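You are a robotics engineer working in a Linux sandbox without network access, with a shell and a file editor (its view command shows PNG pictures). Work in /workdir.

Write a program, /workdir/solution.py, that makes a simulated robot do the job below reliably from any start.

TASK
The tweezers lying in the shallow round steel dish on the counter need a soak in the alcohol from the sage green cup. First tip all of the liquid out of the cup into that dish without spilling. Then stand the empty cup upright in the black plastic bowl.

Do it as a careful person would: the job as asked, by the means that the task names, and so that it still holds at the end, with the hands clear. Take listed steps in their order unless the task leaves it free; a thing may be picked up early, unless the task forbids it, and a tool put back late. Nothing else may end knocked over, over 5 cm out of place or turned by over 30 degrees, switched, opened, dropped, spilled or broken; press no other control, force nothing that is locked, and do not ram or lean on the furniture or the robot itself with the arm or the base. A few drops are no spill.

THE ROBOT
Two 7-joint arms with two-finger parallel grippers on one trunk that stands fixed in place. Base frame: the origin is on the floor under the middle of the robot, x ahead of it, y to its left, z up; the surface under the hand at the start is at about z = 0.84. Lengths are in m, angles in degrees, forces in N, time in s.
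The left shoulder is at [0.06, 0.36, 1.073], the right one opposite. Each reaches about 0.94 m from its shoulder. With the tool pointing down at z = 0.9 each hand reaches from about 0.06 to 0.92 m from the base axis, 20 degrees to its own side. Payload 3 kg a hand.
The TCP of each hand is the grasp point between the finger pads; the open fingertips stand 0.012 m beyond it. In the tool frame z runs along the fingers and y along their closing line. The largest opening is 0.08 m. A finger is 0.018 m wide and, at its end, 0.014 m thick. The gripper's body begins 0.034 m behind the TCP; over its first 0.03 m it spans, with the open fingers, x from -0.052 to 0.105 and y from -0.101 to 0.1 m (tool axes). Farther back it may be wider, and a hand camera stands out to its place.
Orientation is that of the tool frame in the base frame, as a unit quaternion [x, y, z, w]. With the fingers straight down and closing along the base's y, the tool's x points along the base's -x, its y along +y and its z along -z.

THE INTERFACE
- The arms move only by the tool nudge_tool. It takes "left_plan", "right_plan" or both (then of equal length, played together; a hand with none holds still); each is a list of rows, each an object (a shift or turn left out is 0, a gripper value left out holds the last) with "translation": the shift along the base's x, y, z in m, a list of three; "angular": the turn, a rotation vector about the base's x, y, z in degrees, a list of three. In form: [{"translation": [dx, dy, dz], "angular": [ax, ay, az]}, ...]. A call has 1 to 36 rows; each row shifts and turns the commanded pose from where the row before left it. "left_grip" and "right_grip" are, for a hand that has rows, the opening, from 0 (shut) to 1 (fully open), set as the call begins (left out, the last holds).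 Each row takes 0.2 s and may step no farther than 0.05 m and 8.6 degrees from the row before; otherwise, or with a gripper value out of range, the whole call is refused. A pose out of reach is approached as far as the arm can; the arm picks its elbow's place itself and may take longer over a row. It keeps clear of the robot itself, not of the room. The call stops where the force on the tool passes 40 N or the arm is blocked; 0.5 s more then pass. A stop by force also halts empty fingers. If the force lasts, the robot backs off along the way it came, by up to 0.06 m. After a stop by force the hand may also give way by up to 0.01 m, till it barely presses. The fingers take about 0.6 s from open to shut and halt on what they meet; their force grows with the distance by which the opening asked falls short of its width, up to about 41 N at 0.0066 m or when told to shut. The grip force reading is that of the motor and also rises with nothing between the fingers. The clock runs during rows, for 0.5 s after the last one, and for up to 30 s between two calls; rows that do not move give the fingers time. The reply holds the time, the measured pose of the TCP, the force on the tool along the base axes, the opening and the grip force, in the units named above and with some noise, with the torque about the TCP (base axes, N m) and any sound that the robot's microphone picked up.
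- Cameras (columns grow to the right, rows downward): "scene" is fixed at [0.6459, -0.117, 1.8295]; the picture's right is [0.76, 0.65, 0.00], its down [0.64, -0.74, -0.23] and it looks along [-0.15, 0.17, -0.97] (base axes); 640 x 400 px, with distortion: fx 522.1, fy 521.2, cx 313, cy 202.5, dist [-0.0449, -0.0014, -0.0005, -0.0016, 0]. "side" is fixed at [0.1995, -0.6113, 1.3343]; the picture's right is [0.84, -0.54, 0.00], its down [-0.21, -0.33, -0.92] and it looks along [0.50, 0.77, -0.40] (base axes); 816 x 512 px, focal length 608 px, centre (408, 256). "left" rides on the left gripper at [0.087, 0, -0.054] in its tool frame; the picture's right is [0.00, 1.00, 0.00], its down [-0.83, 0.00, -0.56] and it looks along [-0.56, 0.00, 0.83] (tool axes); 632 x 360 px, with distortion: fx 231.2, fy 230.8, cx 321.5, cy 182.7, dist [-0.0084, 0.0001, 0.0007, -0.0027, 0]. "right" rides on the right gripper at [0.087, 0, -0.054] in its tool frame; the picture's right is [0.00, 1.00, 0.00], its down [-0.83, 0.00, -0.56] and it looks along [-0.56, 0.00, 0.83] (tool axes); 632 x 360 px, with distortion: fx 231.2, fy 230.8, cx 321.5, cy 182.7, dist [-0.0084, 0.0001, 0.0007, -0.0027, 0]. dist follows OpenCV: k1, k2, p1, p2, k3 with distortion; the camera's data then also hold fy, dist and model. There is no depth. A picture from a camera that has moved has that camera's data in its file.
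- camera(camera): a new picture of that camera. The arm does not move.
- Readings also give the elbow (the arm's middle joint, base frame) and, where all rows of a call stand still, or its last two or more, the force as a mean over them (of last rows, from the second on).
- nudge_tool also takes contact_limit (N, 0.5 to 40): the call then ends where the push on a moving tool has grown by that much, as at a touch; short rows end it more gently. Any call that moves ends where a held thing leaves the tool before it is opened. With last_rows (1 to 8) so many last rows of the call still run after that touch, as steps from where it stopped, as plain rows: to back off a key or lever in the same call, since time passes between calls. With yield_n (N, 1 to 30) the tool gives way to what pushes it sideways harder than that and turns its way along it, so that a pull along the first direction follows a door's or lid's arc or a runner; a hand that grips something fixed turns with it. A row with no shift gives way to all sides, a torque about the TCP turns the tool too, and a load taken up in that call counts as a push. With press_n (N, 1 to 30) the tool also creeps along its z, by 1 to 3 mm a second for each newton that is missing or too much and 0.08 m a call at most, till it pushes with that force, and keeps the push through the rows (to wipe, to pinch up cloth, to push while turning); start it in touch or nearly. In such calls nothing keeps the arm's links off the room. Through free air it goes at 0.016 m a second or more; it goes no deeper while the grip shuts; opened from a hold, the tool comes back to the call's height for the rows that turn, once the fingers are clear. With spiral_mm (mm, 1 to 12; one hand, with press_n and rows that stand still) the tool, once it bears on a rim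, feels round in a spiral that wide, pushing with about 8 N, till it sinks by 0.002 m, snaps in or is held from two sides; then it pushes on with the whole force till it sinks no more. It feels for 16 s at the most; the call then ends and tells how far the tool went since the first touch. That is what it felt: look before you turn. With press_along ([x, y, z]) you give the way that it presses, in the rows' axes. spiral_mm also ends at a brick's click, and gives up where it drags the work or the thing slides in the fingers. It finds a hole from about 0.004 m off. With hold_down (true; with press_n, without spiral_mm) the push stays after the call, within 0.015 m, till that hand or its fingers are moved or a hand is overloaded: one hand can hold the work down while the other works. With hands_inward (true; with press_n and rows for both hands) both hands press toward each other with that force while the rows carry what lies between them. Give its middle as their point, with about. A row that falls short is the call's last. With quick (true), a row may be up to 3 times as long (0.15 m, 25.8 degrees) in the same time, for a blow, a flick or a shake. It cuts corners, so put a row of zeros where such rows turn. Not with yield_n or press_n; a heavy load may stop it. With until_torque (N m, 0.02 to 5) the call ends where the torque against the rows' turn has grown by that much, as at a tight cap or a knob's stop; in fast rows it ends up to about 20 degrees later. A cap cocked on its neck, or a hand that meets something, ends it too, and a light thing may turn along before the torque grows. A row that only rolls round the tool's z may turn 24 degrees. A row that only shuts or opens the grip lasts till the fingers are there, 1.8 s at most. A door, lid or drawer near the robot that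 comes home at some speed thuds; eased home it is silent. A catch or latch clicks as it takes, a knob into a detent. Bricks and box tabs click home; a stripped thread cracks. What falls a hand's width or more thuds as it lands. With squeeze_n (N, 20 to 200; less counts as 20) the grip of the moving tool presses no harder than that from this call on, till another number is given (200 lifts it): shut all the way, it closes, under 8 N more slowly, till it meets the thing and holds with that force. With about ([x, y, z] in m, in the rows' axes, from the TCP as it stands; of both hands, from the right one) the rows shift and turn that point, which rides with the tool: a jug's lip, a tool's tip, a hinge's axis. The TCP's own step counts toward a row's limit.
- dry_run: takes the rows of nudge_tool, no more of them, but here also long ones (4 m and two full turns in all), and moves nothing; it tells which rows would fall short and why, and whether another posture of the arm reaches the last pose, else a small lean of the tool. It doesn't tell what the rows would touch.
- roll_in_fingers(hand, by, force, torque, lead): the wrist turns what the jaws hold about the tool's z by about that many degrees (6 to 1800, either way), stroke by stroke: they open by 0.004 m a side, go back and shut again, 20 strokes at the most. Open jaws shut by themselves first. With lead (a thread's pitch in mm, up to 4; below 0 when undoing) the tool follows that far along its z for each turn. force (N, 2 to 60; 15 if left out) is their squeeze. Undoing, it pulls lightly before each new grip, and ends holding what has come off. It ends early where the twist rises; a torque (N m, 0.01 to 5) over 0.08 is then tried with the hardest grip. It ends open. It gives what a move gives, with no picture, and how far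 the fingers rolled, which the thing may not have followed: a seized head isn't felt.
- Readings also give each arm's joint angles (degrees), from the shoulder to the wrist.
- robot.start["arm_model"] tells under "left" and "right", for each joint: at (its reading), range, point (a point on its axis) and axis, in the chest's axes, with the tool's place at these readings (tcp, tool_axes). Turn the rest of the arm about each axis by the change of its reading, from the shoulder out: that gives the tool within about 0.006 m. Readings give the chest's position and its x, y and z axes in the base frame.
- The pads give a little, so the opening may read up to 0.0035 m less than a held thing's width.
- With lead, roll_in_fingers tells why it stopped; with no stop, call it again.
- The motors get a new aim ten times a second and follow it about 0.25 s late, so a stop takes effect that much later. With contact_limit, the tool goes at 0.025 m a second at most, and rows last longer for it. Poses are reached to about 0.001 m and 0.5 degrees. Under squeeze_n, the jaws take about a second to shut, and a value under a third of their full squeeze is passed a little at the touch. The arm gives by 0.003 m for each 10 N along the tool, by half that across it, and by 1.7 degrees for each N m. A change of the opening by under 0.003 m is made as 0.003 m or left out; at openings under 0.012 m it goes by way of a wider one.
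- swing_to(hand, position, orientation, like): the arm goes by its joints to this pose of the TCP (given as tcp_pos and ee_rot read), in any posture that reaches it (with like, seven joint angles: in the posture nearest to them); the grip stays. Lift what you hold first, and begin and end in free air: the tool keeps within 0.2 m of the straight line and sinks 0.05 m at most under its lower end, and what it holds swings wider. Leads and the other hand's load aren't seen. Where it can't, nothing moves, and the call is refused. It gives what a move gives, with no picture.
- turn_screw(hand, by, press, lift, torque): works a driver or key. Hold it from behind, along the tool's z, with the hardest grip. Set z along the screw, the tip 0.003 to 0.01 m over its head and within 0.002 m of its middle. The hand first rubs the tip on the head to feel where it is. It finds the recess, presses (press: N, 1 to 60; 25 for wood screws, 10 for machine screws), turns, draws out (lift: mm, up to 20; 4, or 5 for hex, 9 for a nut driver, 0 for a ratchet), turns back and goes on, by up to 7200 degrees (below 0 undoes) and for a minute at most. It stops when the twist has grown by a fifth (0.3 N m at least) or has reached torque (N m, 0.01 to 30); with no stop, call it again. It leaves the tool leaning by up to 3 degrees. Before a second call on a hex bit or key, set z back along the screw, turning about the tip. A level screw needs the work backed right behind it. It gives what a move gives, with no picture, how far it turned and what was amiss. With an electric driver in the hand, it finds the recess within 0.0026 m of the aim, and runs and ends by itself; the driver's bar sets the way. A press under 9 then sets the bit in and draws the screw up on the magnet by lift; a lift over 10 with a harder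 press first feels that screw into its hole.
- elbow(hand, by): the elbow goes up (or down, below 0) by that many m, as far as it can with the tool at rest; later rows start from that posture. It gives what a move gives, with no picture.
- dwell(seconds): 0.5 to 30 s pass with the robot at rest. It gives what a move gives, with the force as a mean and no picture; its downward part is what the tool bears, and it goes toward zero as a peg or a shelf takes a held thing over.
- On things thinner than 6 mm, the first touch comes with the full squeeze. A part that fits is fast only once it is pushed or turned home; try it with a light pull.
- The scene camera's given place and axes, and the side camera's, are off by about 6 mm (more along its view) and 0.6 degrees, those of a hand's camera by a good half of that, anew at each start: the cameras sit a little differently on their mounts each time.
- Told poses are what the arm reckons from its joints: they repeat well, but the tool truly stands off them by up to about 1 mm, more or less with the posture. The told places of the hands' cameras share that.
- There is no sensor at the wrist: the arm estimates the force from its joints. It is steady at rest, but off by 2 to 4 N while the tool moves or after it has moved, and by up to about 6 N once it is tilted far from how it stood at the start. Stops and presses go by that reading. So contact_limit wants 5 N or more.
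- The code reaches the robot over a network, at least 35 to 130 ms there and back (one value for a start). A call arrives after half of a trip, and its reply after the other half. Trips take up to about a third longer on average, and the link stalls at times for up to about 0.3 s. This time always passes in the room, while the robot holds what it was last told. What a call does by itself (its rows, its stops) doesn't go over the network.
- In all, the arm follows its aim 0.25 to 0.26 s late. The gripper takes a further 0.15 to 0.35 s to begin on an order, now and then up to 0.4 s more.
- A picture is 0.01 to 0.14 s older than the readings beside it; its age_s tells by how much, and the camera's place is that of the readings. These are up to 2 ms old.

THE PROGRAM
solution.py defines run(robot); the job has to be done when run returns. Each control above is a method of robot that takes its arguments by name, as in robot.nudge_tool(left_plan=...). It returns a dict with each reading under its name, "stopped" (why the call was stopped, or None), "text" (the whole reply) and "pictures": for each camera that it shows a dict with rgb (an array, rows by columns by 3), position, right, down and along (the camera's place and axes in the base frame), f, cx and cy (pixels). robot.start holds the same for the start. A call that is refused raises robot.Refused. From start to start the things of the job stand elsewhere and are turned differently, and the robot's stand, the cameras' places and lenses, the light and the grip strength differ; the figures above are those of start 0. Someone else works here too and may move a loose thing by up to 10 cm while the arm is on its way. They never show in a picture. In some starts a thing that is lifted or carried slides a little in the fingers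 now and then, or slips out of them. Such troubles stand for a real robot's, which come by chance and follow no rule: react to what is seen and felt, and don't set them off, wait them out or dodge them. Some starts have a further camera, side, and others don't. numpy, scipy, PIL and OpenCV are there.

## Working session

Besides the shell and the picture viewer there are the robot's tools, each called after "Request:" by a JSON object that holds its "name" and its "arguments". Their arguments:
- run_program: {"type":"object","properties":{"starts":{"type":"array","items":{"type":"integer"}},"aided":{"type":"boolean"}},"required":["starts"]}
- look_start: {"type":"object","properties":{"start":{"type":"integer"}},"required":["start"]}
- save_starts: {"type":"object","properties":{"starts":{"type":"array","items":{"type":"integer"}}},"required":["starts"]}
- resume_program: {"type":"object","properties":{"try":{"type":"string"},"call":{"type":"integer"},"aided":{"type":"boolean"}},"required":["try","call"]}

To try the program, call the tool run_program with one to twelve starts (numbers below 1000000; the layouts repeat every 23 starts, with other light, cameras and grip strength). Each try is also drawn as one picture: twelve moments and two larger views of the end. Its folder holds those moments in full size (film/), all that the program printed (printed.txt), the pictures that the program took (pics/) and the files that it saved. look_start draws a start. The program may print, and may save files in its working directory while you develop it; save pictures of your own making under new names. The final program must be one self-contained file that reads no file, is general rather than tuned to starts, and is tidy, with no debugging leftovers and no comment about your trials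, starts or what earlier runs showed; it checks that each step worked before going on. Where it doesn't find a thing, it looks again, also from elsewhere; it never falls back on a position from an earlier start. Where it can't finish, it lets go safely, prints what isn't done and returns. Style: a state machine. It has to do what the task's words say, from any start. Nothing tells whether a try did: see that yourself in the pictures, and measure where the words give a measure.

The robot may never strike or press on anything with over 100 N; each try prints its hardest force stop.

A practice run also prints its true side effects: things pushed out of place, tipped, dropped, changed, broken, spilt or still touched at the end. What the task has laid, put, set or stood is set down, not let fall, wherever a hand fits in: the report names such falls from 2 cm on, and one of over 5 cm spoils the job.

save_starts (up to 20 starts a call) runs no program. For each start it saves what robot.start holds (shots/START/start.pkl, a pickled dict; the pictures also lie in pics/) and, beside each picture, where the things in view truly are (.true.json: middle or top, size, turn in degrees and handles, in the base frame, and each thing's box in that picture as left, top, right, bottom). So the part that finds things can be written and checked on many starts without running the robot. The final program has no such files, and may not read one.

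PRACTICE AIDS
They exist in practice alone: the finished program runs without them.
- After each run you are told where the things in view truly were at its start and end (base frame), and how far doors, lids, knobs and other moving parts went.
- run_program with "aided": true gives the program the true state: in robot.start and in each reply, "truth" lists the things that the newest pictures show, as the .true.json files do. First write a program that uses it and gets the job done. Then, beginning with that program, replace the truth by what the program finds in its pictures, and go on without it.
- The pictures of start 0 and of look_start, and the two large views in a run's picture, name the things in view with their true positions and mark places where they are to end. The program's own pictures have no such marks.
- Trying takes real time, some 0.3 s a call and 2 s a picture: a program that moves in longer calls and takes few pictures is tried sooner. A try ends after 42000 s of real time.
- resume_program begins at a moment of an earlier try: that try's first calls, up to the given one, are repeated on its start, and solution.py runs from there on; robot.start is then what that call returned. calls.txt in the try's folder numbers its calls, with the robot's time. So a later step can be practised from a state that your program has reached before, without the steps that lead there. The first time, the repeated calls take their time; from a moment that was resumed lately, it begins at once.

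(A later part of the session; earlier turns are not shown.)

Request:
{"name": "run_program", "arguments": {"starts": [63,67,85,73,64,65,66,68]}}

```text
start 63: the program ran to its end; ended at 98 s after 65 calls; force stops 0; side effects: none; picture: runs/025_start63/film.png
truly, at the start (base frame, m): sage tool cup middle [0.633, 0.121, 0.882], turned 27.0 degrees; steel instrument dish middle [0.8, 0.05, 0.856], turned 0.0 degrees; black tint bowl middle [0.715, -0.297, 0.868], turned -130.0 degrees; sprung leg of the tweezers middle [0.798, 0.053, 0.848], turned to 0.0 degrees (shut 0.0, open 5.0); steel tweezers middle [0.8, 0.048, 0.848], turned 0.0 degrees
truly, at the end (base frame, m): sage tool cup middle [0.724, -0.291, 0.886], turned 2.0 degrees; steel instrument dish middle [0.8, 0.05, 0.856], turned 0.0 degrees; black tint bowl middle [0.715, -0.297, 0.868], turned -130.0 degrees; nail drill switch middle [0.873, -0.258, 0.865], slid to 0.0 (shut 0.0, open 0.012); cordless nail drill middle [0.905, -0.264, 0.851], turned -100.0 degrees; gold bangle middle [0.88, -0.48, 0.843], turned 0.0 degrees; honey wax cartridge middle [1.04, -0.26, 0.908], turned -90.0 degrees; new brush head middle [0.973, -0.49, 0.894], turned -90.0 degrees; cleaner start key middle [1.026, -0.416, 0.882], slid to -0.0 (shut 0.0, open 0.002); toothbrush power key middle [0.975, -0.56, 0.956], slid to -0.0 (shut 0.0, open 0.002); brush head stand middle [0.975, -0.49, 0.854], turned -90.0 degrees; ultrasonic cleaner lid middle [1.107, -0.38, 0.951], turned to -0.0 degrees (shut 0.0, open 100.0); electric toothbrush middle [0.99, -0.56, 0.926], turned -90.0 degrees; rose wax cartridge middle [1.1, -0.26, 0.908], turned -90.0 degrees; steel tweezers middle [0.8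, 0.048, 0.848], turned 0.0 degrees; sprung leg of the tweezers middle [0.798, 0.053, 0.848], turned to 0.0 degrees (shut 0.0, open 5.0)
truly, parts that move: sprung leg of the tweezers turns from 0 (shut) to 5 (open) degrees: 0 at the start, 0 to 0 on the way, 0 at the end; nail drill switch slides from 0 (shut) to 12 (open) mm: 0 at the start, 0 to 0 on the way, 0 at the end; wax heater switch slides from 0 (shut) to 12 (open) mm: 0 at the start, 0 to 0 on the way, 0 at the end; one-minute key slides from 0 (shut) to 2 (open) mm: -0 at the start, -0 to -0 on the way, -0 at the end; half-minute key slides from 0 (shut) to 2 (open) mm: -0 at the start, -0 to -0 on the way, -0 at the end; cleaner start key slides from 0 (shut) to 2 (open) mm: -0 at the start, -0 to -0 on the way, -0 at the end; ultrasonic cleaner lid turns from 0 (shut) to 100 (open) degrees: -0 at the start, -0 to -0 on the way, -0 at the end; toothbrush power key slides from 0 (shut) to 2 (open) mm: -0 at the start, -0 to -0 on the way, -0 at the end
>survey 0l [cup 3.8] [dish 3.2] [bowl 3.8] >reach 0l >descend 9l >grasp 16l >to_dish 18l >pour 26l >inspect 45l >to_bowl 45l TO_BOWL: out of the left arm's reach
>set_aside 45l >reach 58l >descend 64r >grasp 72r >inspect 74r >to_bowl 74r >stand 84r >check 98r Done: the liquid is in the dish and the empty cup stands in the bowl.

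start 67: the program ran to its end; ended at 101 s after 66 calls; force stops 0; side effects: none; picture: runs/025_start67/film.png
truly, at the start (base frame, m): sage tool cup middle [0.761, 0.196, 0.882], turned 128.0 degrees; steel instrument dish middle [0.8, 0.0, 0.856], turned 0.0 degrees; black tint bowl middle [0.658, -0.342, 0.868], turned 98.0 degrees; nail drill switch middle [0.873, -0.308, 0.865], slid to 0.0 (shut 0.0, open 0.012); cordless nail drill middle [0.905, -0.314, 0.851], turned -100.0 degrees; steel tweezers middle [0.8, -0.002, 0.848], turned 0.0 degrees; sprung leg of the tweezers middle [0.798, 0.003, 0.848], turned to 0.0 degrees (shut 0.0, open 5.0)
truly, at the end (base frame, m): sage tool cup middle [0.661, -0.352, 0.886], turned 73.0 degrees; steel instrument dish middle [0.8, 0.0, 0.856], turned 0.0 degrees; black tint bowl middle [0.658, -0.342, 0.868], turned 98.0 degrees; nail drill switch middle [0.873, -0.308, 0.865], slid to 0.0 (shut 0.0, open 0.012); cordless nail drill middle [0.905, -0.314, 0.851], turned -100.0 degrees; gold bangle middle [0.88, -0.53, 0.843], turned 0.0 degrees; new brush head middle [0.973, -0.54, 0.894], turned -90.0 degrees; worn brush head middle [0.988, -0.61, 1.039], turned -90.0 degrees; honey wax cartridge middle [1.04, -0.31, 0.908], turned -90.0 degrees; cleaner start key middle [1.026, -0.466, 0.882], slid to -0.0 (shut 0.0, open 0.002); brush head stand middle [0.975, -0.54, 0.854], turned -90.0 degrees; steel tweezers middle [0.8, -0.002, 0.848], turned 0.0 degrees
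truly, parts that move: nail drill switch slides from 0 (shut) to 12 (open) mm: 0 at the start, 0 to 0 on the way, 0 at the end; sprung leg of the tweezers turns from 0 (shut) to 5 (open) degrees: 0 at the start, 0 to 0 on the way, 0 at the end; half-minute key slides from 0 (shut) to 2 (open) mm: -0 at the start, -0 to -0 on the way, -0 at the end; one-minute key slides from 0 (shut) to 2 (open) mm: -0 at the start, -0 to -0 on the way, -0 at the end; hair dryer switch slides from 0 (shut) to 24 (open) mm: -0 at the start, -0 to -0 on the way, -0 at the end; wax heater switch slides from 0 (shut) to 12 (open) mm: 0 at the start, 0 to 0 on the way, 0 at the end; cleaner start key slides from 0 (shut) to 2 (open) mm: -0 at the start, -0 to -0 on the way, -0 at the end
>survey 0l [cup 3.8] [dish 3.9] [bowl 3.7] >reach 0l >descend 9l >grasp 16l >to_dish 18l >pour 30l >inspect 48l >to_bowl 48l TO_BOWL: out of the left arm's reach
>set_aside 48l >reach 61l >descend 67r >grasp 74r >inspect 76r >to_bowl 76r >stand 87r >check 101r Done: the liquid is in the dish and the empty cup stands in the bowl.

start 85: the program ran to its end; ended at 152 s after 104 calls; force stops 0; side effects: none; picture: runs/025_start85/film.png
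truly, at the start (base frame, m): sage tool cup middle [0.588, 0.299, 0.882], turned 22.0 degrees; steel instrument dish middle [0.8, 0.05, 0.856], turned 0.0 degrees; black tint bowl middle [0.627, -0.294, 0.868], turned 85.0 degrees
truly, at the end (base frame, m): sage tool cup middle [0.626, -0.305, 0.886], turned -24.0 degrees; steel instrument dish middle [0.8, 0.05, 0.856], turned 0.0 degrees; black tint bowl middle [0.627, -0.294, 0.868], turned 85.0 degrees; nail drill switch middle [0.873, -0.258, 0.865], slid to 0.0 (shut 0.0, open 0.012); cordless nail drill middle [0.905, -0.264, 0.851], turned -100.0 degrees; gold bangle middle [0.88, -0.48, 0.843], turned 0.0 degrees; new brush head middle [0.973, -0.49, 0.894], turned -90.0 degrees; worn brush head middle [0.988, -0.56, 1.039], turned -90.0 degrees
truly, parts that move: sprung leg of the tweezers turns from 0 (shut) to 5 (open) degrees: 0 at the start, 0 to 0 on the way, 0 at the end; top counter drawer slides from 0 (shut) to 380 (open) mm: 0 at the start, 0 to 0 on the way, 0 at the end; nail drill switch slides from 0 (shut) to 12 (open) mm: 0 at the start, 0 to 0 on the way, 0 at the end; wax heater switch slides from 0 (shut) to 12 (open) mm: 0 at the start, 0 to 0 on the way, 0 at the end; one-minute key slides from 0 (shut) to 2 (open) mm: -0 at the start, -0 to -0 on the way, -0 at the end; half-minute key slides from 0 (shut) to 2 (open) mm: -0 at the start, -0 to -0 on the way, -0 at the end; cleaner start key slides from 0 (shut) to 2 (open) mm: -0 at the start, -0 to -0 on the way, -0 at the end
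>survey 0l [cup 2.5] [dish 3.9] [bowl 3.7] >reach 0l >descend 9l >grasp 16l >to_dish 18l >pour 34l >inspect 52l >to_bowl 52l TO_BOWL: out of the left arm's reach
>set_aside 52l >reach 65l >descend 72r >grasp 80r >inspect 82r >to_bowl 82r [grip ([-0.0, 0.0, -12.0], 0)] >to_bowl 85r TO_BOWL: the cup doesn't sit firmly in the fingers
>set_aside 85r >reach 96r >descend 97r >grasp 104r >inspect 106r >to_bowl 106r [grip ([-1.0, 0.0, -12.0], 0)] >to_bowl 110r TO_BOWL: the cup doesn't sit firmly in the fingers
>set_aside 110r >reach 121r >descend 122r >grasp 129r >inspect 132r >to_bowl 132r >stand 137r >check 152r Done: the liquid is in the dish and the empty cup stands in the bowl.

start 73: the program ran to its end; ended at 101 s after 62 calls; force stops 0; side effects: none; picture: runs/025_start73/film.png
truly, at the start (base frame, m): sage tool cup middle [0.638, 0.082, 0.882], turned -1.0 degrees; steel instrument dish middle [0.8, 0.0, 0.856], turned 0.0 degrees; black tint bowl middle [0.623, -0.295, 0.868], turned 142.0 degrees
truly, at the end (base frame, m): sage tool cup middle [0.632, -0.301, 0.886], turned -30.0 degrees; steel instrument dish middle [0.8, 0.0, 0.856], turned 0.0 degrees; black tint bowl middle [0.623, -0.295, 0.868], turned 142.0 degrees; nail drill switch middle [0.873, -0.308, 0.865], slid to 0.0 (shut 0.0, open 0.012); cordless nail drill middle [0.905, -0.314, 0.851], turned -100.0 degrees; steel tweezers middle [0.8, -0.002, 0.848], turned 0.0 degrees; gold bangle middle [0.88, -0.53, 0.843], turned 0.0 degrees; sprung leg of the tweezers middle [0.798, 0.003, 0.848], turned to -0.0 degrees (shut 0.0, open 5.0)
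truly, parts that move: sprung leg of the tweezers turns from 0 (shut) to 5 (open) degrees: 0 at the start, 0 to 0 on the way, -0 at the end; nail drill switch slides from 0 (shut) to 12 (open) mm: 0 at the start, 0 to 0 on the way, 0 at the end; wax heater switch slides from 0 (shut) to 12 (open) mm: 0 at the start, 0 to 0 on the way, 0 at the end; one-minute key slides from 0 (shut) to 2 (open) mm: -0 at the start, -0 to -0 on the way, -0 at the end; half-minute key slides from 0 (shut) to 2 (open) mm: -0 at the start, -0 to -0 on the way, -0 at the end; cleaner start key slides from 0 (shut) to 2 (open) mm: -0 at the start, -0 to -0 on the way, -0 at the end
>survey 0l [cup 3.9] [dish 3.3] [bowl 3.2] >reach 0l >descend 9l >grasp 16l >to_dish 18l >pour 26l >inspect 44l >to_bowl 44l TO_BOWL: out of the left arm's reach
>set_aside 44l >reach 58l >descend 65r >grasp 73r >inspect 75r >to_bowl 75r >stand 85r >check 100r Done: the liquid is in the dish and the empty cup stands in the bowl.

start 64: the program ran to its end; ended at 126 s after 84 calls; force stops 0; side effects: none; picture: runs/025_start64/film.png
truly, at the start (base frame, m): sage tool cup middle [0.79, 0.166, 0.882], turned 175.0 degrees; steel instrument dish middle [0.8, 0.05, 0.856], turned 0.0 degrees; black tint bowl middle [0.635, -0.327, 0.868], turned 2.0 degrees; sprung leg of the tweezers middle [0.798, 0.053, 0.848], turned to 0.0 degrees (shut 0.0, open 5.0); steel tweezers middle [0.8, 0.048, 0.848], turned 0.0 degrees; nail drill switch middle [0.873, -0.258, 0.865], slid to 0.0 (shut 0.0, open 0.012)
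truly, at the end (base frame, m): sage tool cup middle [0.626, -0.328, 0.886], turned 131.0 degrees; steel instrument dish middle [0.8, 0.05, 0.856], turned 0.0 degrees; black tint bowl middle [0.635, -0.327, 0.868], turned 2.0 degrees; nail drill switch middle [0.873, -0.258, 0.865], slid to 0.0 (shut 0.0, open 0.012); cordless nail drill middle [0.905, -0.264, 0.851], turned -100.0 degrees; gold bangle middle [0.88, -0.48, 0.843], turned 0.0 degrees; new brush head middle [0.973, -0.49, 0.894], turned -90.0 degrees
truly, parts that move: sprung leg of the tweezers turns from 0 (shut) to 5 (open) degrees: 0 at the start, 0 to 0 on the way, 0 at the end; nail drill switch slides from 0 (shut) to 12 (open) mm: 0 at the start, 0 to 0 on the way, 0 at the end; one-minute key slides from 0 (shut) to 2 (open) mm: -0 at the start, -0 to -0 on the way, -0 at the end; half-minute key slides from 0 (shut) to 2 (open) mm: -0 at the start, -0 to -0 on the way, -0 at the end; wax heater switch slides from 0 (shut) to 12 (open) mm: 0 at the start, 0 to 0 on the way, 0 at the end
>survey 0l [cup 3.9] [dish 3.8] [bowl 3.2] >reach 0l >descend 10l >grasp 17l >to_dish 19l >pour 30l >inspect 48l >to_bowl 48l TO_BOWL: out of the left arm's reach
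>set_aside 48l >reach 62l >descend 68r >grasp 76r >inspect 78r >to_bowl 78r [grip ([2.0, 0.0, -11.0], 0)] >to_bowl 82r TO_BOWL: the cup doesn't sit firmly in the fingers
>set_aside 82r >reach 92r >descend 94r >grasp 101r >inspect 103r >to_bowl 103r >stand 112r >check 126r Done: the liquid is in the dish and the empty cup stands in the bowl.

start 65: the program ran to its end; ended at 71 s after 50 calls; force stops 0; side effects: none; picture: runs/025_start65/film.png
truly, at the start (base frame, m): sage tool cup middle [0.631, 0.314, 0.882], turned -149.0 degrees; steel instrument dish middle [0.8, 0.0, 0.856], turned 0.0 degrees; black tint bowl middle [0.618, -0.105, 0.868], turned -22.0 degrees; nail drill switch middle [0.873, -0.308, 0.865], slid to 0.0 (shut 0.0, open 0.012); cordless nail drill middle [0.905, -0.314, 0.851], turned -100.0 degrees; steel tweezers middle [0.8, -0.002, 0.848], turned 0.0 degrees; sprung leg of the tweezers middle [0.798, 0.003, 0.848], turned to 0.0 degrees (shut 0.0, open 5.0)
truly, at the end (base frame, m): sage tool cup middle [0.607, -0.1, 0.886], turned 141.0 degrees; steel instrument dish middle [0.8, 0.0, 0.856], turned 0.0 degrees; black tint bowl middle [0.618, -0.105, 0.868], turned -22.0 degrees; steel tweezers middle [0.8, -0.002, 0.848], turned 0.0 degrees; sprung leg of the tweezers middle [0.798, 0.003, 0.848], turned to 0.0 degrees (shut 0.0, open 5.0); nail drill switch middle [0.873, -0.308, 0.865], slid to 0.0 (shut 0.0, open 0.012); cordless nail drill middle [0.905, -0.314, 0.851], turned -100.0 degrees
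truly, parts that move: nail drill switch slides from 0 (shut) to 12 (open) mm: 0 at the start, 0 to 0 on the way, 0 at the end; sprung leg of the tweezers turns from 0 (shut) to 5 (open) degrees: 0 at the start, 0 to 0 on the way, 0 at the end; top counter drawer slides from 0 (shut) to 380 (open) mm: 0 at the start, 0 to 0 on the way, 0 at the end; hair dryer switch slides from 0 (shut) to 24 (open) mm: -0 at the start, -0 to -0 on the way, -0 at the end; half-minute key slides from 0 (shut) to 2 (open) mm: -0 at the start, -0 to -0 on the way, -0 at the end; one-minute key slides from 0 (shut) to 2 (open) mm: -0 at the start, -0 to -0 on the way, -0 at the end; wax heater switch slides from 0 (shut) to 12 (open) mm: 0 at the start, 0 to 0 on the way, 0 at the end
>survey 0l [cup 3.0] [dish 3.6] [bowl 3.9] >reach 0l >descend 11r >grasp 18r >to_dish 20r >pour 32r >inspect 50r >to_bowl 50r >stand 57r >check 71r Done: the liquid is in the dish and the empty cup stands in the bowl.

start 66: the program ran to its end; ended at 112 s after 90 calls; force stops 0; side effects: none; picture: runs/025_start66/film.png
truly, at the start (base frame, m): sage tool cup middle [0.618, 0.182, 0.882], turned -23.0 degrees; steel instrument dish middle [0.8, 0.1, 0.856], turned 0.0 degrees; black tint bowl middle [0.699, -0.167, 0.868], turned 60.0 degrees; sprung leg of the tweezers middle [0.798, 0.103, 0.848], turned to 0.0 degrees (shut 0.0, open 5.0); steel tweezers middle [0.8, 0.098, 0.848], turned 0.0 degrees; nail drill switch middle [0.873, -0.208, 0.865], slid to 0.0 (shut 0.0, open 0.012)
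truly, at the end (base frame, m): sage tool cup middle [0.695, -0.179, 0.886], turned -20.0 degrees; steel instrument dish middle [0.8, 0.1, 0.856], turned 0.0 degrees; black tint bowl middle [0.699, -0.167, 0.868], turned 60.0 degrees; nail drill switch middle [0.873, -0.208, 0.865], slid to 0.0 (shut 0.0, open 0.012); cordless nail drill middle [0.905, -0.214, 0.851], turned -100.0 degrees; steel tweezers middle [0.8, 0.098, 0.848], turned 0.0 degrees; sprung leg of the tweezers middle [0.798, 0.103, 0.848], turned to 0.0 degrees (shut 0.0, open 5.0); honey wax cartridge middle [1.04, -0.21, 0.908], turned -90.0 degrees; gold bangle middle [0.88, -0.43, 0.843], turned 0.0 degrees; new brush head middle [0.973, -0.44, 0.894], turned -90.0 degrees; cleaner start key middle [1.026, -0.366, 0.882], slid to -0.0 (shut 0.0, open 0.002); worn brush head middle [0.988, -0.51, 1.039], turned -90.0 degrees
truly, parts that move: sprung leg of the tweezers turns from 0 (shut) to 5 (open) degrees: 0 at the start, 0 to 0 on the way, 0 at the end; nail drill switch slides from 0 (shut) to 12 (open) mm: 0 at the start, 0 to 0 on the way, 0 at the end; wax heater switch slides from 0 (shut) to 12 (open) mm: 0 at the start, 0 to 0 on the way, 0 at the end; one-minute key slides from 0 (shut) to 2 (open) mm: -0 at the start, -0 to -0 on the way, -0 at the end; half-minute key slides from 0 (shut) to 2 (open) mm: -0 at the start, -0 to -0 on the way, -0 at the end; cleaner start key slides from 0 (shut) to 2 (open) mm: -0 at the start, -0 to -0 on the way, -0 at the end
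>survey 0l [cup 3.4] [dish 3.4] [bowl 3.6] >reach 0l >descend 8l >grasp 15l >to_dish 18l [grip ([-3.0, 1.0, -13.0], 1)] >to_dish 22l TO_DISH: the cup doesn't sit firmly in the fingers
>set_aside 22l >reach 32l >descend 34l >grasp 41l >to_dish 43l [grip ([-1.0, -0.0, -12.0], 1)] >to_dish 48l TO_DISH: the cup doesn't sit firmly in the fingers
>set_aside 48l >reach 58l >descend 60l >grasp 68l >to_dish 71l >pour 73l >inspect 92l >to_bowl 92l >stand 98l >check 112l Done: the liquid is in the dish and the empty cup stands in the bowl.

start 68: the program ran to its end; ended at 77 s after 55 calls; force stops 0; side effects: none; picture: runs/025_start68/film.png
truly, at the start (base frame, m): sage tool cup middle [0.683, 0.324, 0.882], turned -71.0 degrees; steel instrument dish middle [0.8, 0.05, 0.856], turned 0.0 degrees; black tint bowl middle [0.67, -0.142, 0.868], turned -27.0 degrees
truly, at the end (base frame, m): sage tool cup middle [0.662, -0.137, 0.886], turned -97.0 degrees; steel instrument dish middle [0.8, 0.05, 0.856], turned 0.0 degrees; black tint bowl middle [0.67, -0.142, 0.868], turned -27.0 degrees; nail drill switch middle [0.873, -0.258, 0.865], slid to 0.0 (shut 0.0, open 0.012); steel tweezers middle [0.8, 0.048, 0.848], turned 0.0 degrees; sprung leg of the tweezers middle [0.798, 0.053, 0.848], turned to 0.0 degrees (shut 0.0, open 5.0); cordless nail drill middle [0.905, -0.264, 0.851], turned -100.0 degrees; honey wax cartridge middle [1.04, -0.26, 0.908], turned -90.0 degrees
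truly, parts that move: sprung leg of the tweezers turns from 0 (shut) to 5 (open) degrees: 0 at the start, 0 to 0 on the way, 0 at the end; top counter drawer slides from 0 (shut) to 380 (open) mm: 0 at the start, 0 to 0 on the way, 0 at the end; hair dryer switch slides from 0 (shut) to 24 (open) mm: -0 at the start, -0 to -0 on the way, -0 at the end; nail drill switch slides from 0 (shut) to 12 (open) mm: 0 at the start, 0 to 0 on the way, 0 at the end; half-minute key slides from 0 (shut) to 2 (open) mm: -0 at the start, -0 to -0 on the way, -0 at the end; wax heater switch slides from 0 (shut) to 12 (open) mm: 0 at the start, 0 to 0 on the way, 0 at the end
>survey 0l [cup 4.0] [dish 3.9] [bowl 3.9] >reach 0l >descend 10l >grasp 17l >to_dish 20l >pour 36l >inspect 55l >to_bowl 55l >stand 62l >check 77l Done: the liquid is in the dish and the empty cup stands in the bowl.
```

```bash
cd /workdir/dev && cat mk.sh && sh mk.sh && wc -l /workdir/solution.py && sed -n 1,330p /workdir/solution.py
```

```text
cd /workdir/dev
cat p1_head.py p2_eye.py p3_arm.py p4_job.py $@ > ../solution.py
python3 -m py_compile ../solution.py && wc -l ../solution.py
1068 ../solution.py
1068 /workdir/solution.py
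"""Tip the sage cup's liquid into the steel dish, then stand the cup in the black bowl.

The three things are found in the pictures as round rims of known size and material. One hand
takes the cup under its rim, with the hand camera looking into it, carries it low over the
counter, tips it about its lip in one steady motion and sets it down in the bowl. A state machine
runs the steps; each looks before it acts and checks what came of it.
"""

from collections import namedtuple
from contextlib import suppress
from enum import Enum, auto
from itertools import product
from operator import itemgetter

import cv2
import numpy as np
from scipy.spatial.transform import Rotation

UP = np.array([0.0, 0.0, 1.0])
COUNTER = 0.84                      # height of its top
COUNTER_FRONT = 0.59                # its top begins here at the latest
BOTH_REACH = np.array([0.7, 0.0])   # a spot of it that suits either arm

# Outer radius, radii of the rim's visible edges, height, height of the inner floor, radius with
# any handle, and the shares of its material inside the rim at which a fit begins and ends to count.
Shape = namedtuple("Shape", "name rim edges height floor extent filling")
CUP = Shape("cup", 0.026, (0.0257, 0.0227), 0.085, 0.005, 0.026, (0.1, 0.35))
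DISH = Shape("dish", 0.0565, (0.0558,), 0.032, 0.004, 0.058, (0.4, 0.7))
BOWL = Shape("bowl", 0.0545, (0.0545,), 0.057, 0.004, 0.082, (0.2, 0.5))

Pose = namedtuple("Pose", "p R")


# ---------------------------------------------------------------- geometry

def unit(v):
    return v / np.linalg.norm(v)


def distance(a, b):
    return np.linalg.norm(np.subtract(a, b), axis=-1)


def degrees_between(a, b):
    return np.degrees(np.arccos(np.clip(a @ b, -1, 1)))


def toward(heading):
    return np.array([np.cos(heading), np.sin(heading)])


def ramp(value, low, high):
    return np.clip((value - low) / (high - low), 0, 1)


def turn(vector):
    """Rotation matrix of a rotation vector in radians."""
    return cv2.Rodrigues(np.asarray(vector, float))[0]


def turn_between(start, end):
    """Rotation vector, in base axes, that takes one orientation to another."""
    return Rotation.from_matrix(end @ start.T).as_rotvec()


def blend(a, b, share):
    return Pose(a.p + share * (b.p - a.p), turn(share * turn_between(a.R, b.R)) @ a.R)


def line(a, b, steps=6):
    return [blend(a, b, share) for share in np.linspace(0, 1, steps + 1)[1:]]


def placed(points, pose):
    """Base-frame places of points given in the tool's frame."""
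    return points @ pose.R.T + pose.p


def raised(pose, by):
    return Pose(pose.p + by * UP, pose.R)


def orientation(up_in_tool, heading):
    """The tool's orientation with this tool direction upright and its z on this heading."""
    ahead = unit(UP - up_in_tool[2] * up_in_tool)
    level = np.r_[toward(heading), 0.0]
    in_base = np.column_stack([level, np.cross(UP, level), UP])
    return in_base @ np.array([ahead, np.cross(up_in_tool, ahead), up_in_tool])


def lattice(*spans):
    return np.stack(np.meshgrid(*(np.linspace(*s) for s in spans)), -1).reshape(-1, len(spans))


def sheet(middle, axes, reach, step):
    """A flat grid of points about a middle, out to `reach` along each of two axes."""
    a, b = (np.arange(-count, count + 1) * step for count in np.ceil(np.ones(2) * reach / step))
    return middle + a[:, None, None] * axes[0] + b[None, :, None] * axes[1]


class Grip:
    """How the cup sits in the hand: the middle of its rim and its axis, in tool axes."""

    def __init__(self, rim, axis):
        self.rim, self.axis = rim, axis
        self.ahead = unit(UP - axis[2] * axis)
        self.left = np.cross(axis, self.ahead)
        self.foot = rim - CUP.height * axis
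        self.floor = self.foot + CUP.floor * axis
        self.ring = rim + CUP.rim * self.spoke(np.linspace(0, 2 * np.pi, 24, endpoint=False))
        self.points = np.vstack([self.ring - down * axis for down in np.linspace(0, CUP.height, 25)])

    @classmethod
    def leaning(cls, lean, depth, short):
        """The fingers lean from the cup's axis and pinch its wall `depth` under the rim."""
        sine, cosine = np.sin(np.radians(lean)), np.cos(np.radians(lean))
        axis, ahead = np.array([sine, 0.0, -cosine]), np.array([cosine, 0.0, sine])
        return cls(depth * axis + short * ahead, axis)

    def spoke(self, angle):
        return np.multiply.outer(np.cos(angle), self.ahead) + np.multiply.outer(np.sin(angle), self.left)

    def differs(self, other, shift=0.004, tilt=7):
        return distance(self.rim, other.rim) > shift or degrees_between(self.axis, other.axis) > tilt

    def is_firm(self):
        return not self.differs(USUAL_GRIP, shift=0.008, tilt=12)

    def upright(self, spot, heading, foot=0.0):
        """The tool's pose with the cup upright, its foot this high over a spot of the counter."""
        R = orientation(self.axis, heading)
        return Pose(np.r_[spot, COUNTER + foot] - R @ self.foot, R)


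USUAL_LEAN = 50
USUAL_GRIP = Grip.leaning(USUAL_LEAN, depth=0.017, short=0.002)


# ---------------------------------------------------------------- seeing

WORK_MIDDLE, WORK_REACH = np.array([0.77, 0.0]), np.array([0.28, 0.52])
LEVEL = np.eye(3)[:2]

# The outline of an open finger's black pad as the hand camera sees it, in tool axes.
PAD_OUTLINE = np.array([[0.009, 0.0381, 0.0097], [0.009, 0.0489, 0.0098], [0.009, 0.0485, -0.0052],
                        [-0.009, 0.0483, -0.0047], [-0.009, 0.0402, -0.0046]])
# Corners of a finger in tool axes, with y counted from its pad's face.
FINGER = np.array([(x, y, z) for x in (-0.011, 0.011) for y, z in (
    (0, 0.013), (0.015, 0.013), (0.03, -0.015), (0.034, -0.036), (0.012, -0.036), (0, -0.012))])

Sighting = namedtuple("Sighting", "spot fit seen")


class View:
    """A picture with its camera's data, its edges, and its colours against the counter's."""

    def __init__(self, picture):
        self.camera = picture
        self.position = np.array(picture["position"])
        self.axes = np.array([picture[key] for key in ("right", "down", "along")])
        tone = np.log(cv2.GaussianBlur(picture["rgb"].astype(np.float32), (0, 0), 0.7) + 8)
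        self.free = np.zeros(tone.shape[:2], np.uint8)
        self.free[2:-4, 2:-2] = 1

        across, down = (cv2.Sobel(tone, -1, *order, scale=1 / 8) for order in ((1, 0), (0, 1)))
        products = (across * across, across * down, down * down)
        edges = cv2.GaussianBlur(np.dstack([product.mean(2) for product in products]), (0, 0), 0.7)
        self.edges = edges / (edges[..., :1] + edges[..., 2:] + 0.025 ** 2)

        pixels = self.project(sheet(np.r_[WORK_MIDDLE, COUNTER], LEVEL, WORK_REACH - 0.06, 0.008))
        counter = resample(tone, pixels)[resample(self.free, pixels) > 0]
        self.tone = tone - np.median(counter if len(counter) > 50 else tone.reshape(-1, 3), axis=0)

    def project(self, points):
        camera = self.camera
        x, y, depth = np.moveaxis((points - self.position) @ self.axes.T, -1, 0)
        x, y = (np.clip(v / np.maximum(depth, 1e-4), -2.0, 2.0) for v in (x, y))
        k1, k2, p1, p2, k3 = camera.get("dist", [0] * 5)
        r2 = x * x + y * y
        gain = 1 + r2 * (k1 + r2 * (k2 + r2 * k3))
        x, y = (x * gain + 2 * p1 * x * y + p2 * (r2 + 2 * x * x),
                y * gain + 2 * p2 * x * y + p1 * (r2 + 2 * y * y))
        pixels = np.stack([camera["f"] * x + camera["cx"],
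                           camera.get("fy", camera["f"]) * y + camera["cy"]], -1)
        return np.where(depth[..., None] > 0, pixels, -1000).astype(np.float32)

    def covered(self, body, margin=0):
        """The pixels that a body, given by its points, covers."""
        outline = cv2.convexHull(self.project(body).astype(np.int32))
        mask = cv2.fillConvexPoly(np.zeros_like(self.free), outline, 1)
        return cv2.polylines(mask, [outline], True, 1, 1 + 2 * margin) > 0

    def hide(self, body):
        self.free[self.covered(body, margin=6)] = 0

    def lightness(self, points):
        return resample(self.tone[..., 1], self.project(points))

    def material(self, shape):
        """How much each pixel looks like what the shape is made of, from 0 to 1."""
        red, green, blue = np.moveaxis(self.tone, -1, 0)
        if shape is CUP:
            return ramp(np.minimum(green - red, green - blue), 0.0, 0.05)
        black = ramp(green, -1.2, -1.8)
        if shape is BOWL:
            return black
        return (1 - black) * ramp(np.maximum(np.abs(green - red), np.abs(green - blue)), 0.3, 0.15)

    def circles(self, points, radii, step):
        """For circles about each of a sheet's points: the share of them that runs along edges,
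        and the share that is in sight."""
        pixels = self.project(points)
        free = resample(self.free, pixels).astype(np.float32)
        xx, xy, yy = np.moveaxis(resample(self.edges, pixels), -1, 0)
        (ax, ay), (bx, by) = (np.moveaxis(np.gradient(pixels, axis=i), -1, 0) for i in (0, 1))
        aa = ax * ax * xx + 2 * ax * ay * xy + ay * ay * yy
        bb = bx * bx * xx + 2 * bx * by * xy + by * by * yy
        ab = ax * bx * xx + (ax * by + ay * bx) * xy + ay * by * yy
        strength = free * (xx + yy) / (aa + bb + 1e-9)

        away, bearing = polar(max(radii), step)
        ring = sum(np.maximum(0, 1 - np.abs(away - radius) / step) for radius in radii)
        ring /= ring.sum()
        along = (summed((aa - bb) * strength, ring * np.cos(2 * bearing))
                 + summed(2 * ab * strength, ring * np.sin(2 * bearing)))
        return along, summed(free, ring)

    def rims(self, shape, points, step):
        """As `circles`, for a shape's rim, which counts only with its material inside."""
        along, seen = self.circles(points, shape.edges, step)
        pixels = self.project(points)
        free = resample(self.free, pixels).astype(np.float32)
        away, _ = polar(shape.rim, step)
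        band = (away > 0.7 * shape.rim) & (away < 0.96 * shape.rim)
        filled = summed(free * resample(self.material(shape), pixels), band) / (summed(free, band) + 1)
        return along * ramp(filled, *shape.filling), seen


def resample(image, pixels):
    return cv2.remap(image, pixels, None, cv2.INTER_LINEAR)


def summed(image, kernel):
    return cv2.filter2D(image, -1, kernel.astype(np.float32), borderType=cv2.BORDER_CONSTANT)


def polar(radius, step):
    span = int(radius / step) + 2
    a, b = np.mgrid[-span:span + 1, -span:span + 1] * step
    return np.hypot(a, b), np.arctan2(b, a)


def peak(scores, allowed):
    return np.unravel_index(np.argmax(np.where(allowed, scores, -1)), scores.shape)


def search(views, shape, middle=WORK_MIDDLE, reach=WORK_REACH, misses=()):
    """Where the views together show the shape best, and about how many of them show it there.
    Each earlier miss at a spot counts as one view against it."""
    points = sheet(np.r_[middle, COUNTER + shape.height], LEVEL, reach + shape.rim, 0.002)
    slack = cv2.getStructuringElement(cv2.MORPH_ELLIPSE, (9, 9))
    votes = np.zeros(points.shape[:2])
    for view in views:
        share, seen = view.rims(shape, points, 0.002)
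        vote = ramp(share / np.maximum(seen, 0.55), 0.35, 0.8).astype(np.float32)
        votes += cv2.GaussianBlur(cv2.dilate(vote, slack), (0, 0), 1.5)
    for spot in misses:
        votes -= distance(points[..., :2], spot) < 0.03
    best = peak(votes, (np.abs(points[..., :2] - middle) < reach).all(-1))
    return points[best][:2], votes[best]


def sight(view, shape, spot, foot=0.0):
    """The shape's exact place near a spot, how well it fits, and how much of it is in sight."""
    points = sheet(np.r_[spot, COUNTER + foot + shape.height], LEVEL, shape.rim + 0.024, 0.001)
    share, seen = view.rims(shape, points, 0.001)
    fit = share / np.maximum(seen, 0.35)
    best = peak(fit, distance(points[..., :2], spot) < 0.02)
    return Sighting(points[best][:2], fit[best], seen[best])


def held_circle(view, pose, grip, middle, radii, reach):
    """The best circle across the held cup near a middle in tool axes: the share of it that runs
    along edges, and its middle. It is sought out to `reach` ahead and back, but not between the pads."""
    axes, reach = np.array([grip.ahead, grip.left]), np.array([reach, 0.002])
    points = sheet(middle, axes, max(radii) + reach + 0.003, 0.0006)
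    along, _ = view.circles(placed(points, pose), radii, 0.0006)
    best = peak(along, (np.abs((points - middle) @ axes.T) < reach).all(-1))
    return along[best], points[best]


def held_rim(view, pose, lean):
    """For a cup at this lean in the hand: how well its rim fits the view, and the grip that fits best."""
    grip = Grip.leaning(lean, depth=0.009, short=0.0)
    rim = grip.rim
    for lifts, reach in ((np.arange(-9, 9) * 0.002, 0.015), (np.arange(-3, 4) * 0.0005, 0.002)):
        fit, rim = max((held_circle(view, pose, grip, rim + lift * grip.axis, CUP.edges, reach)
                        for lift in lifts), key=itemgetter(0))
    return fit, Grip(rim, grip.axis)


def wall_fit(view, pose, grip):
    """How much more of the cup's colour than of other colours lies where its outer wall would show."""
    body, mouth = (view.covered(placed(points, pose)) for points in (grip.points, grip.ring))
    return (2 * view.material(CUP)[body & ~mouth] - 1).sum() / mouth.sum()


def cup_in_hand(view, pose):
    """How the cup sits in the hand, or None if it doesn't show there. The rim tells its place and
    the floor its lean; where it has swivelled so far that the floor is hidden, the outer wall does."""
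    fit, grip = held_rim(view, pose, USUAL_LEAN)
    floor_fit, floor = held_circle(view, pose, grip, grip.floor, CUP.edges[1:], 0.025)
    if floor_fit > 0.55:
        fit, grip = held_rim(view, pose, degrees_between(unit(floor - grip.rim), UP))
    else:
        fit, grip = max([(fit, grip)] + [held_rim(view, pose, lean) for lean in range(10, 36, 5)],
                        key=lambda found: found[0] + wall_fit(view, pose, found[1]))
    return grip if fit > 0.45 else None


def looks_empty(view, pose, grip):
    """Whether the held cup's floor shows black against its wall; liquid over it makes it grey."""
    spokes = grip.spoke(np.linspace(0, 2 * np.pi, 24, endpoint=False))
    floor = grip.floor + np.linspace(0.003, 0.018, 6)[:, None, None] * spokes
    wall = grip.rim + CUP.edges[1] * spokes - np.linspace(0.005, 0.02, 4)[:, None, None] * grip.axis
    floor, wall = view.lightness(placed(floor, pose)), view.lightness(placed(wall, pose))
    return np.percentile(floor, 20) < np.median(wall) - 0.85


def mount_error(view, pose):
```

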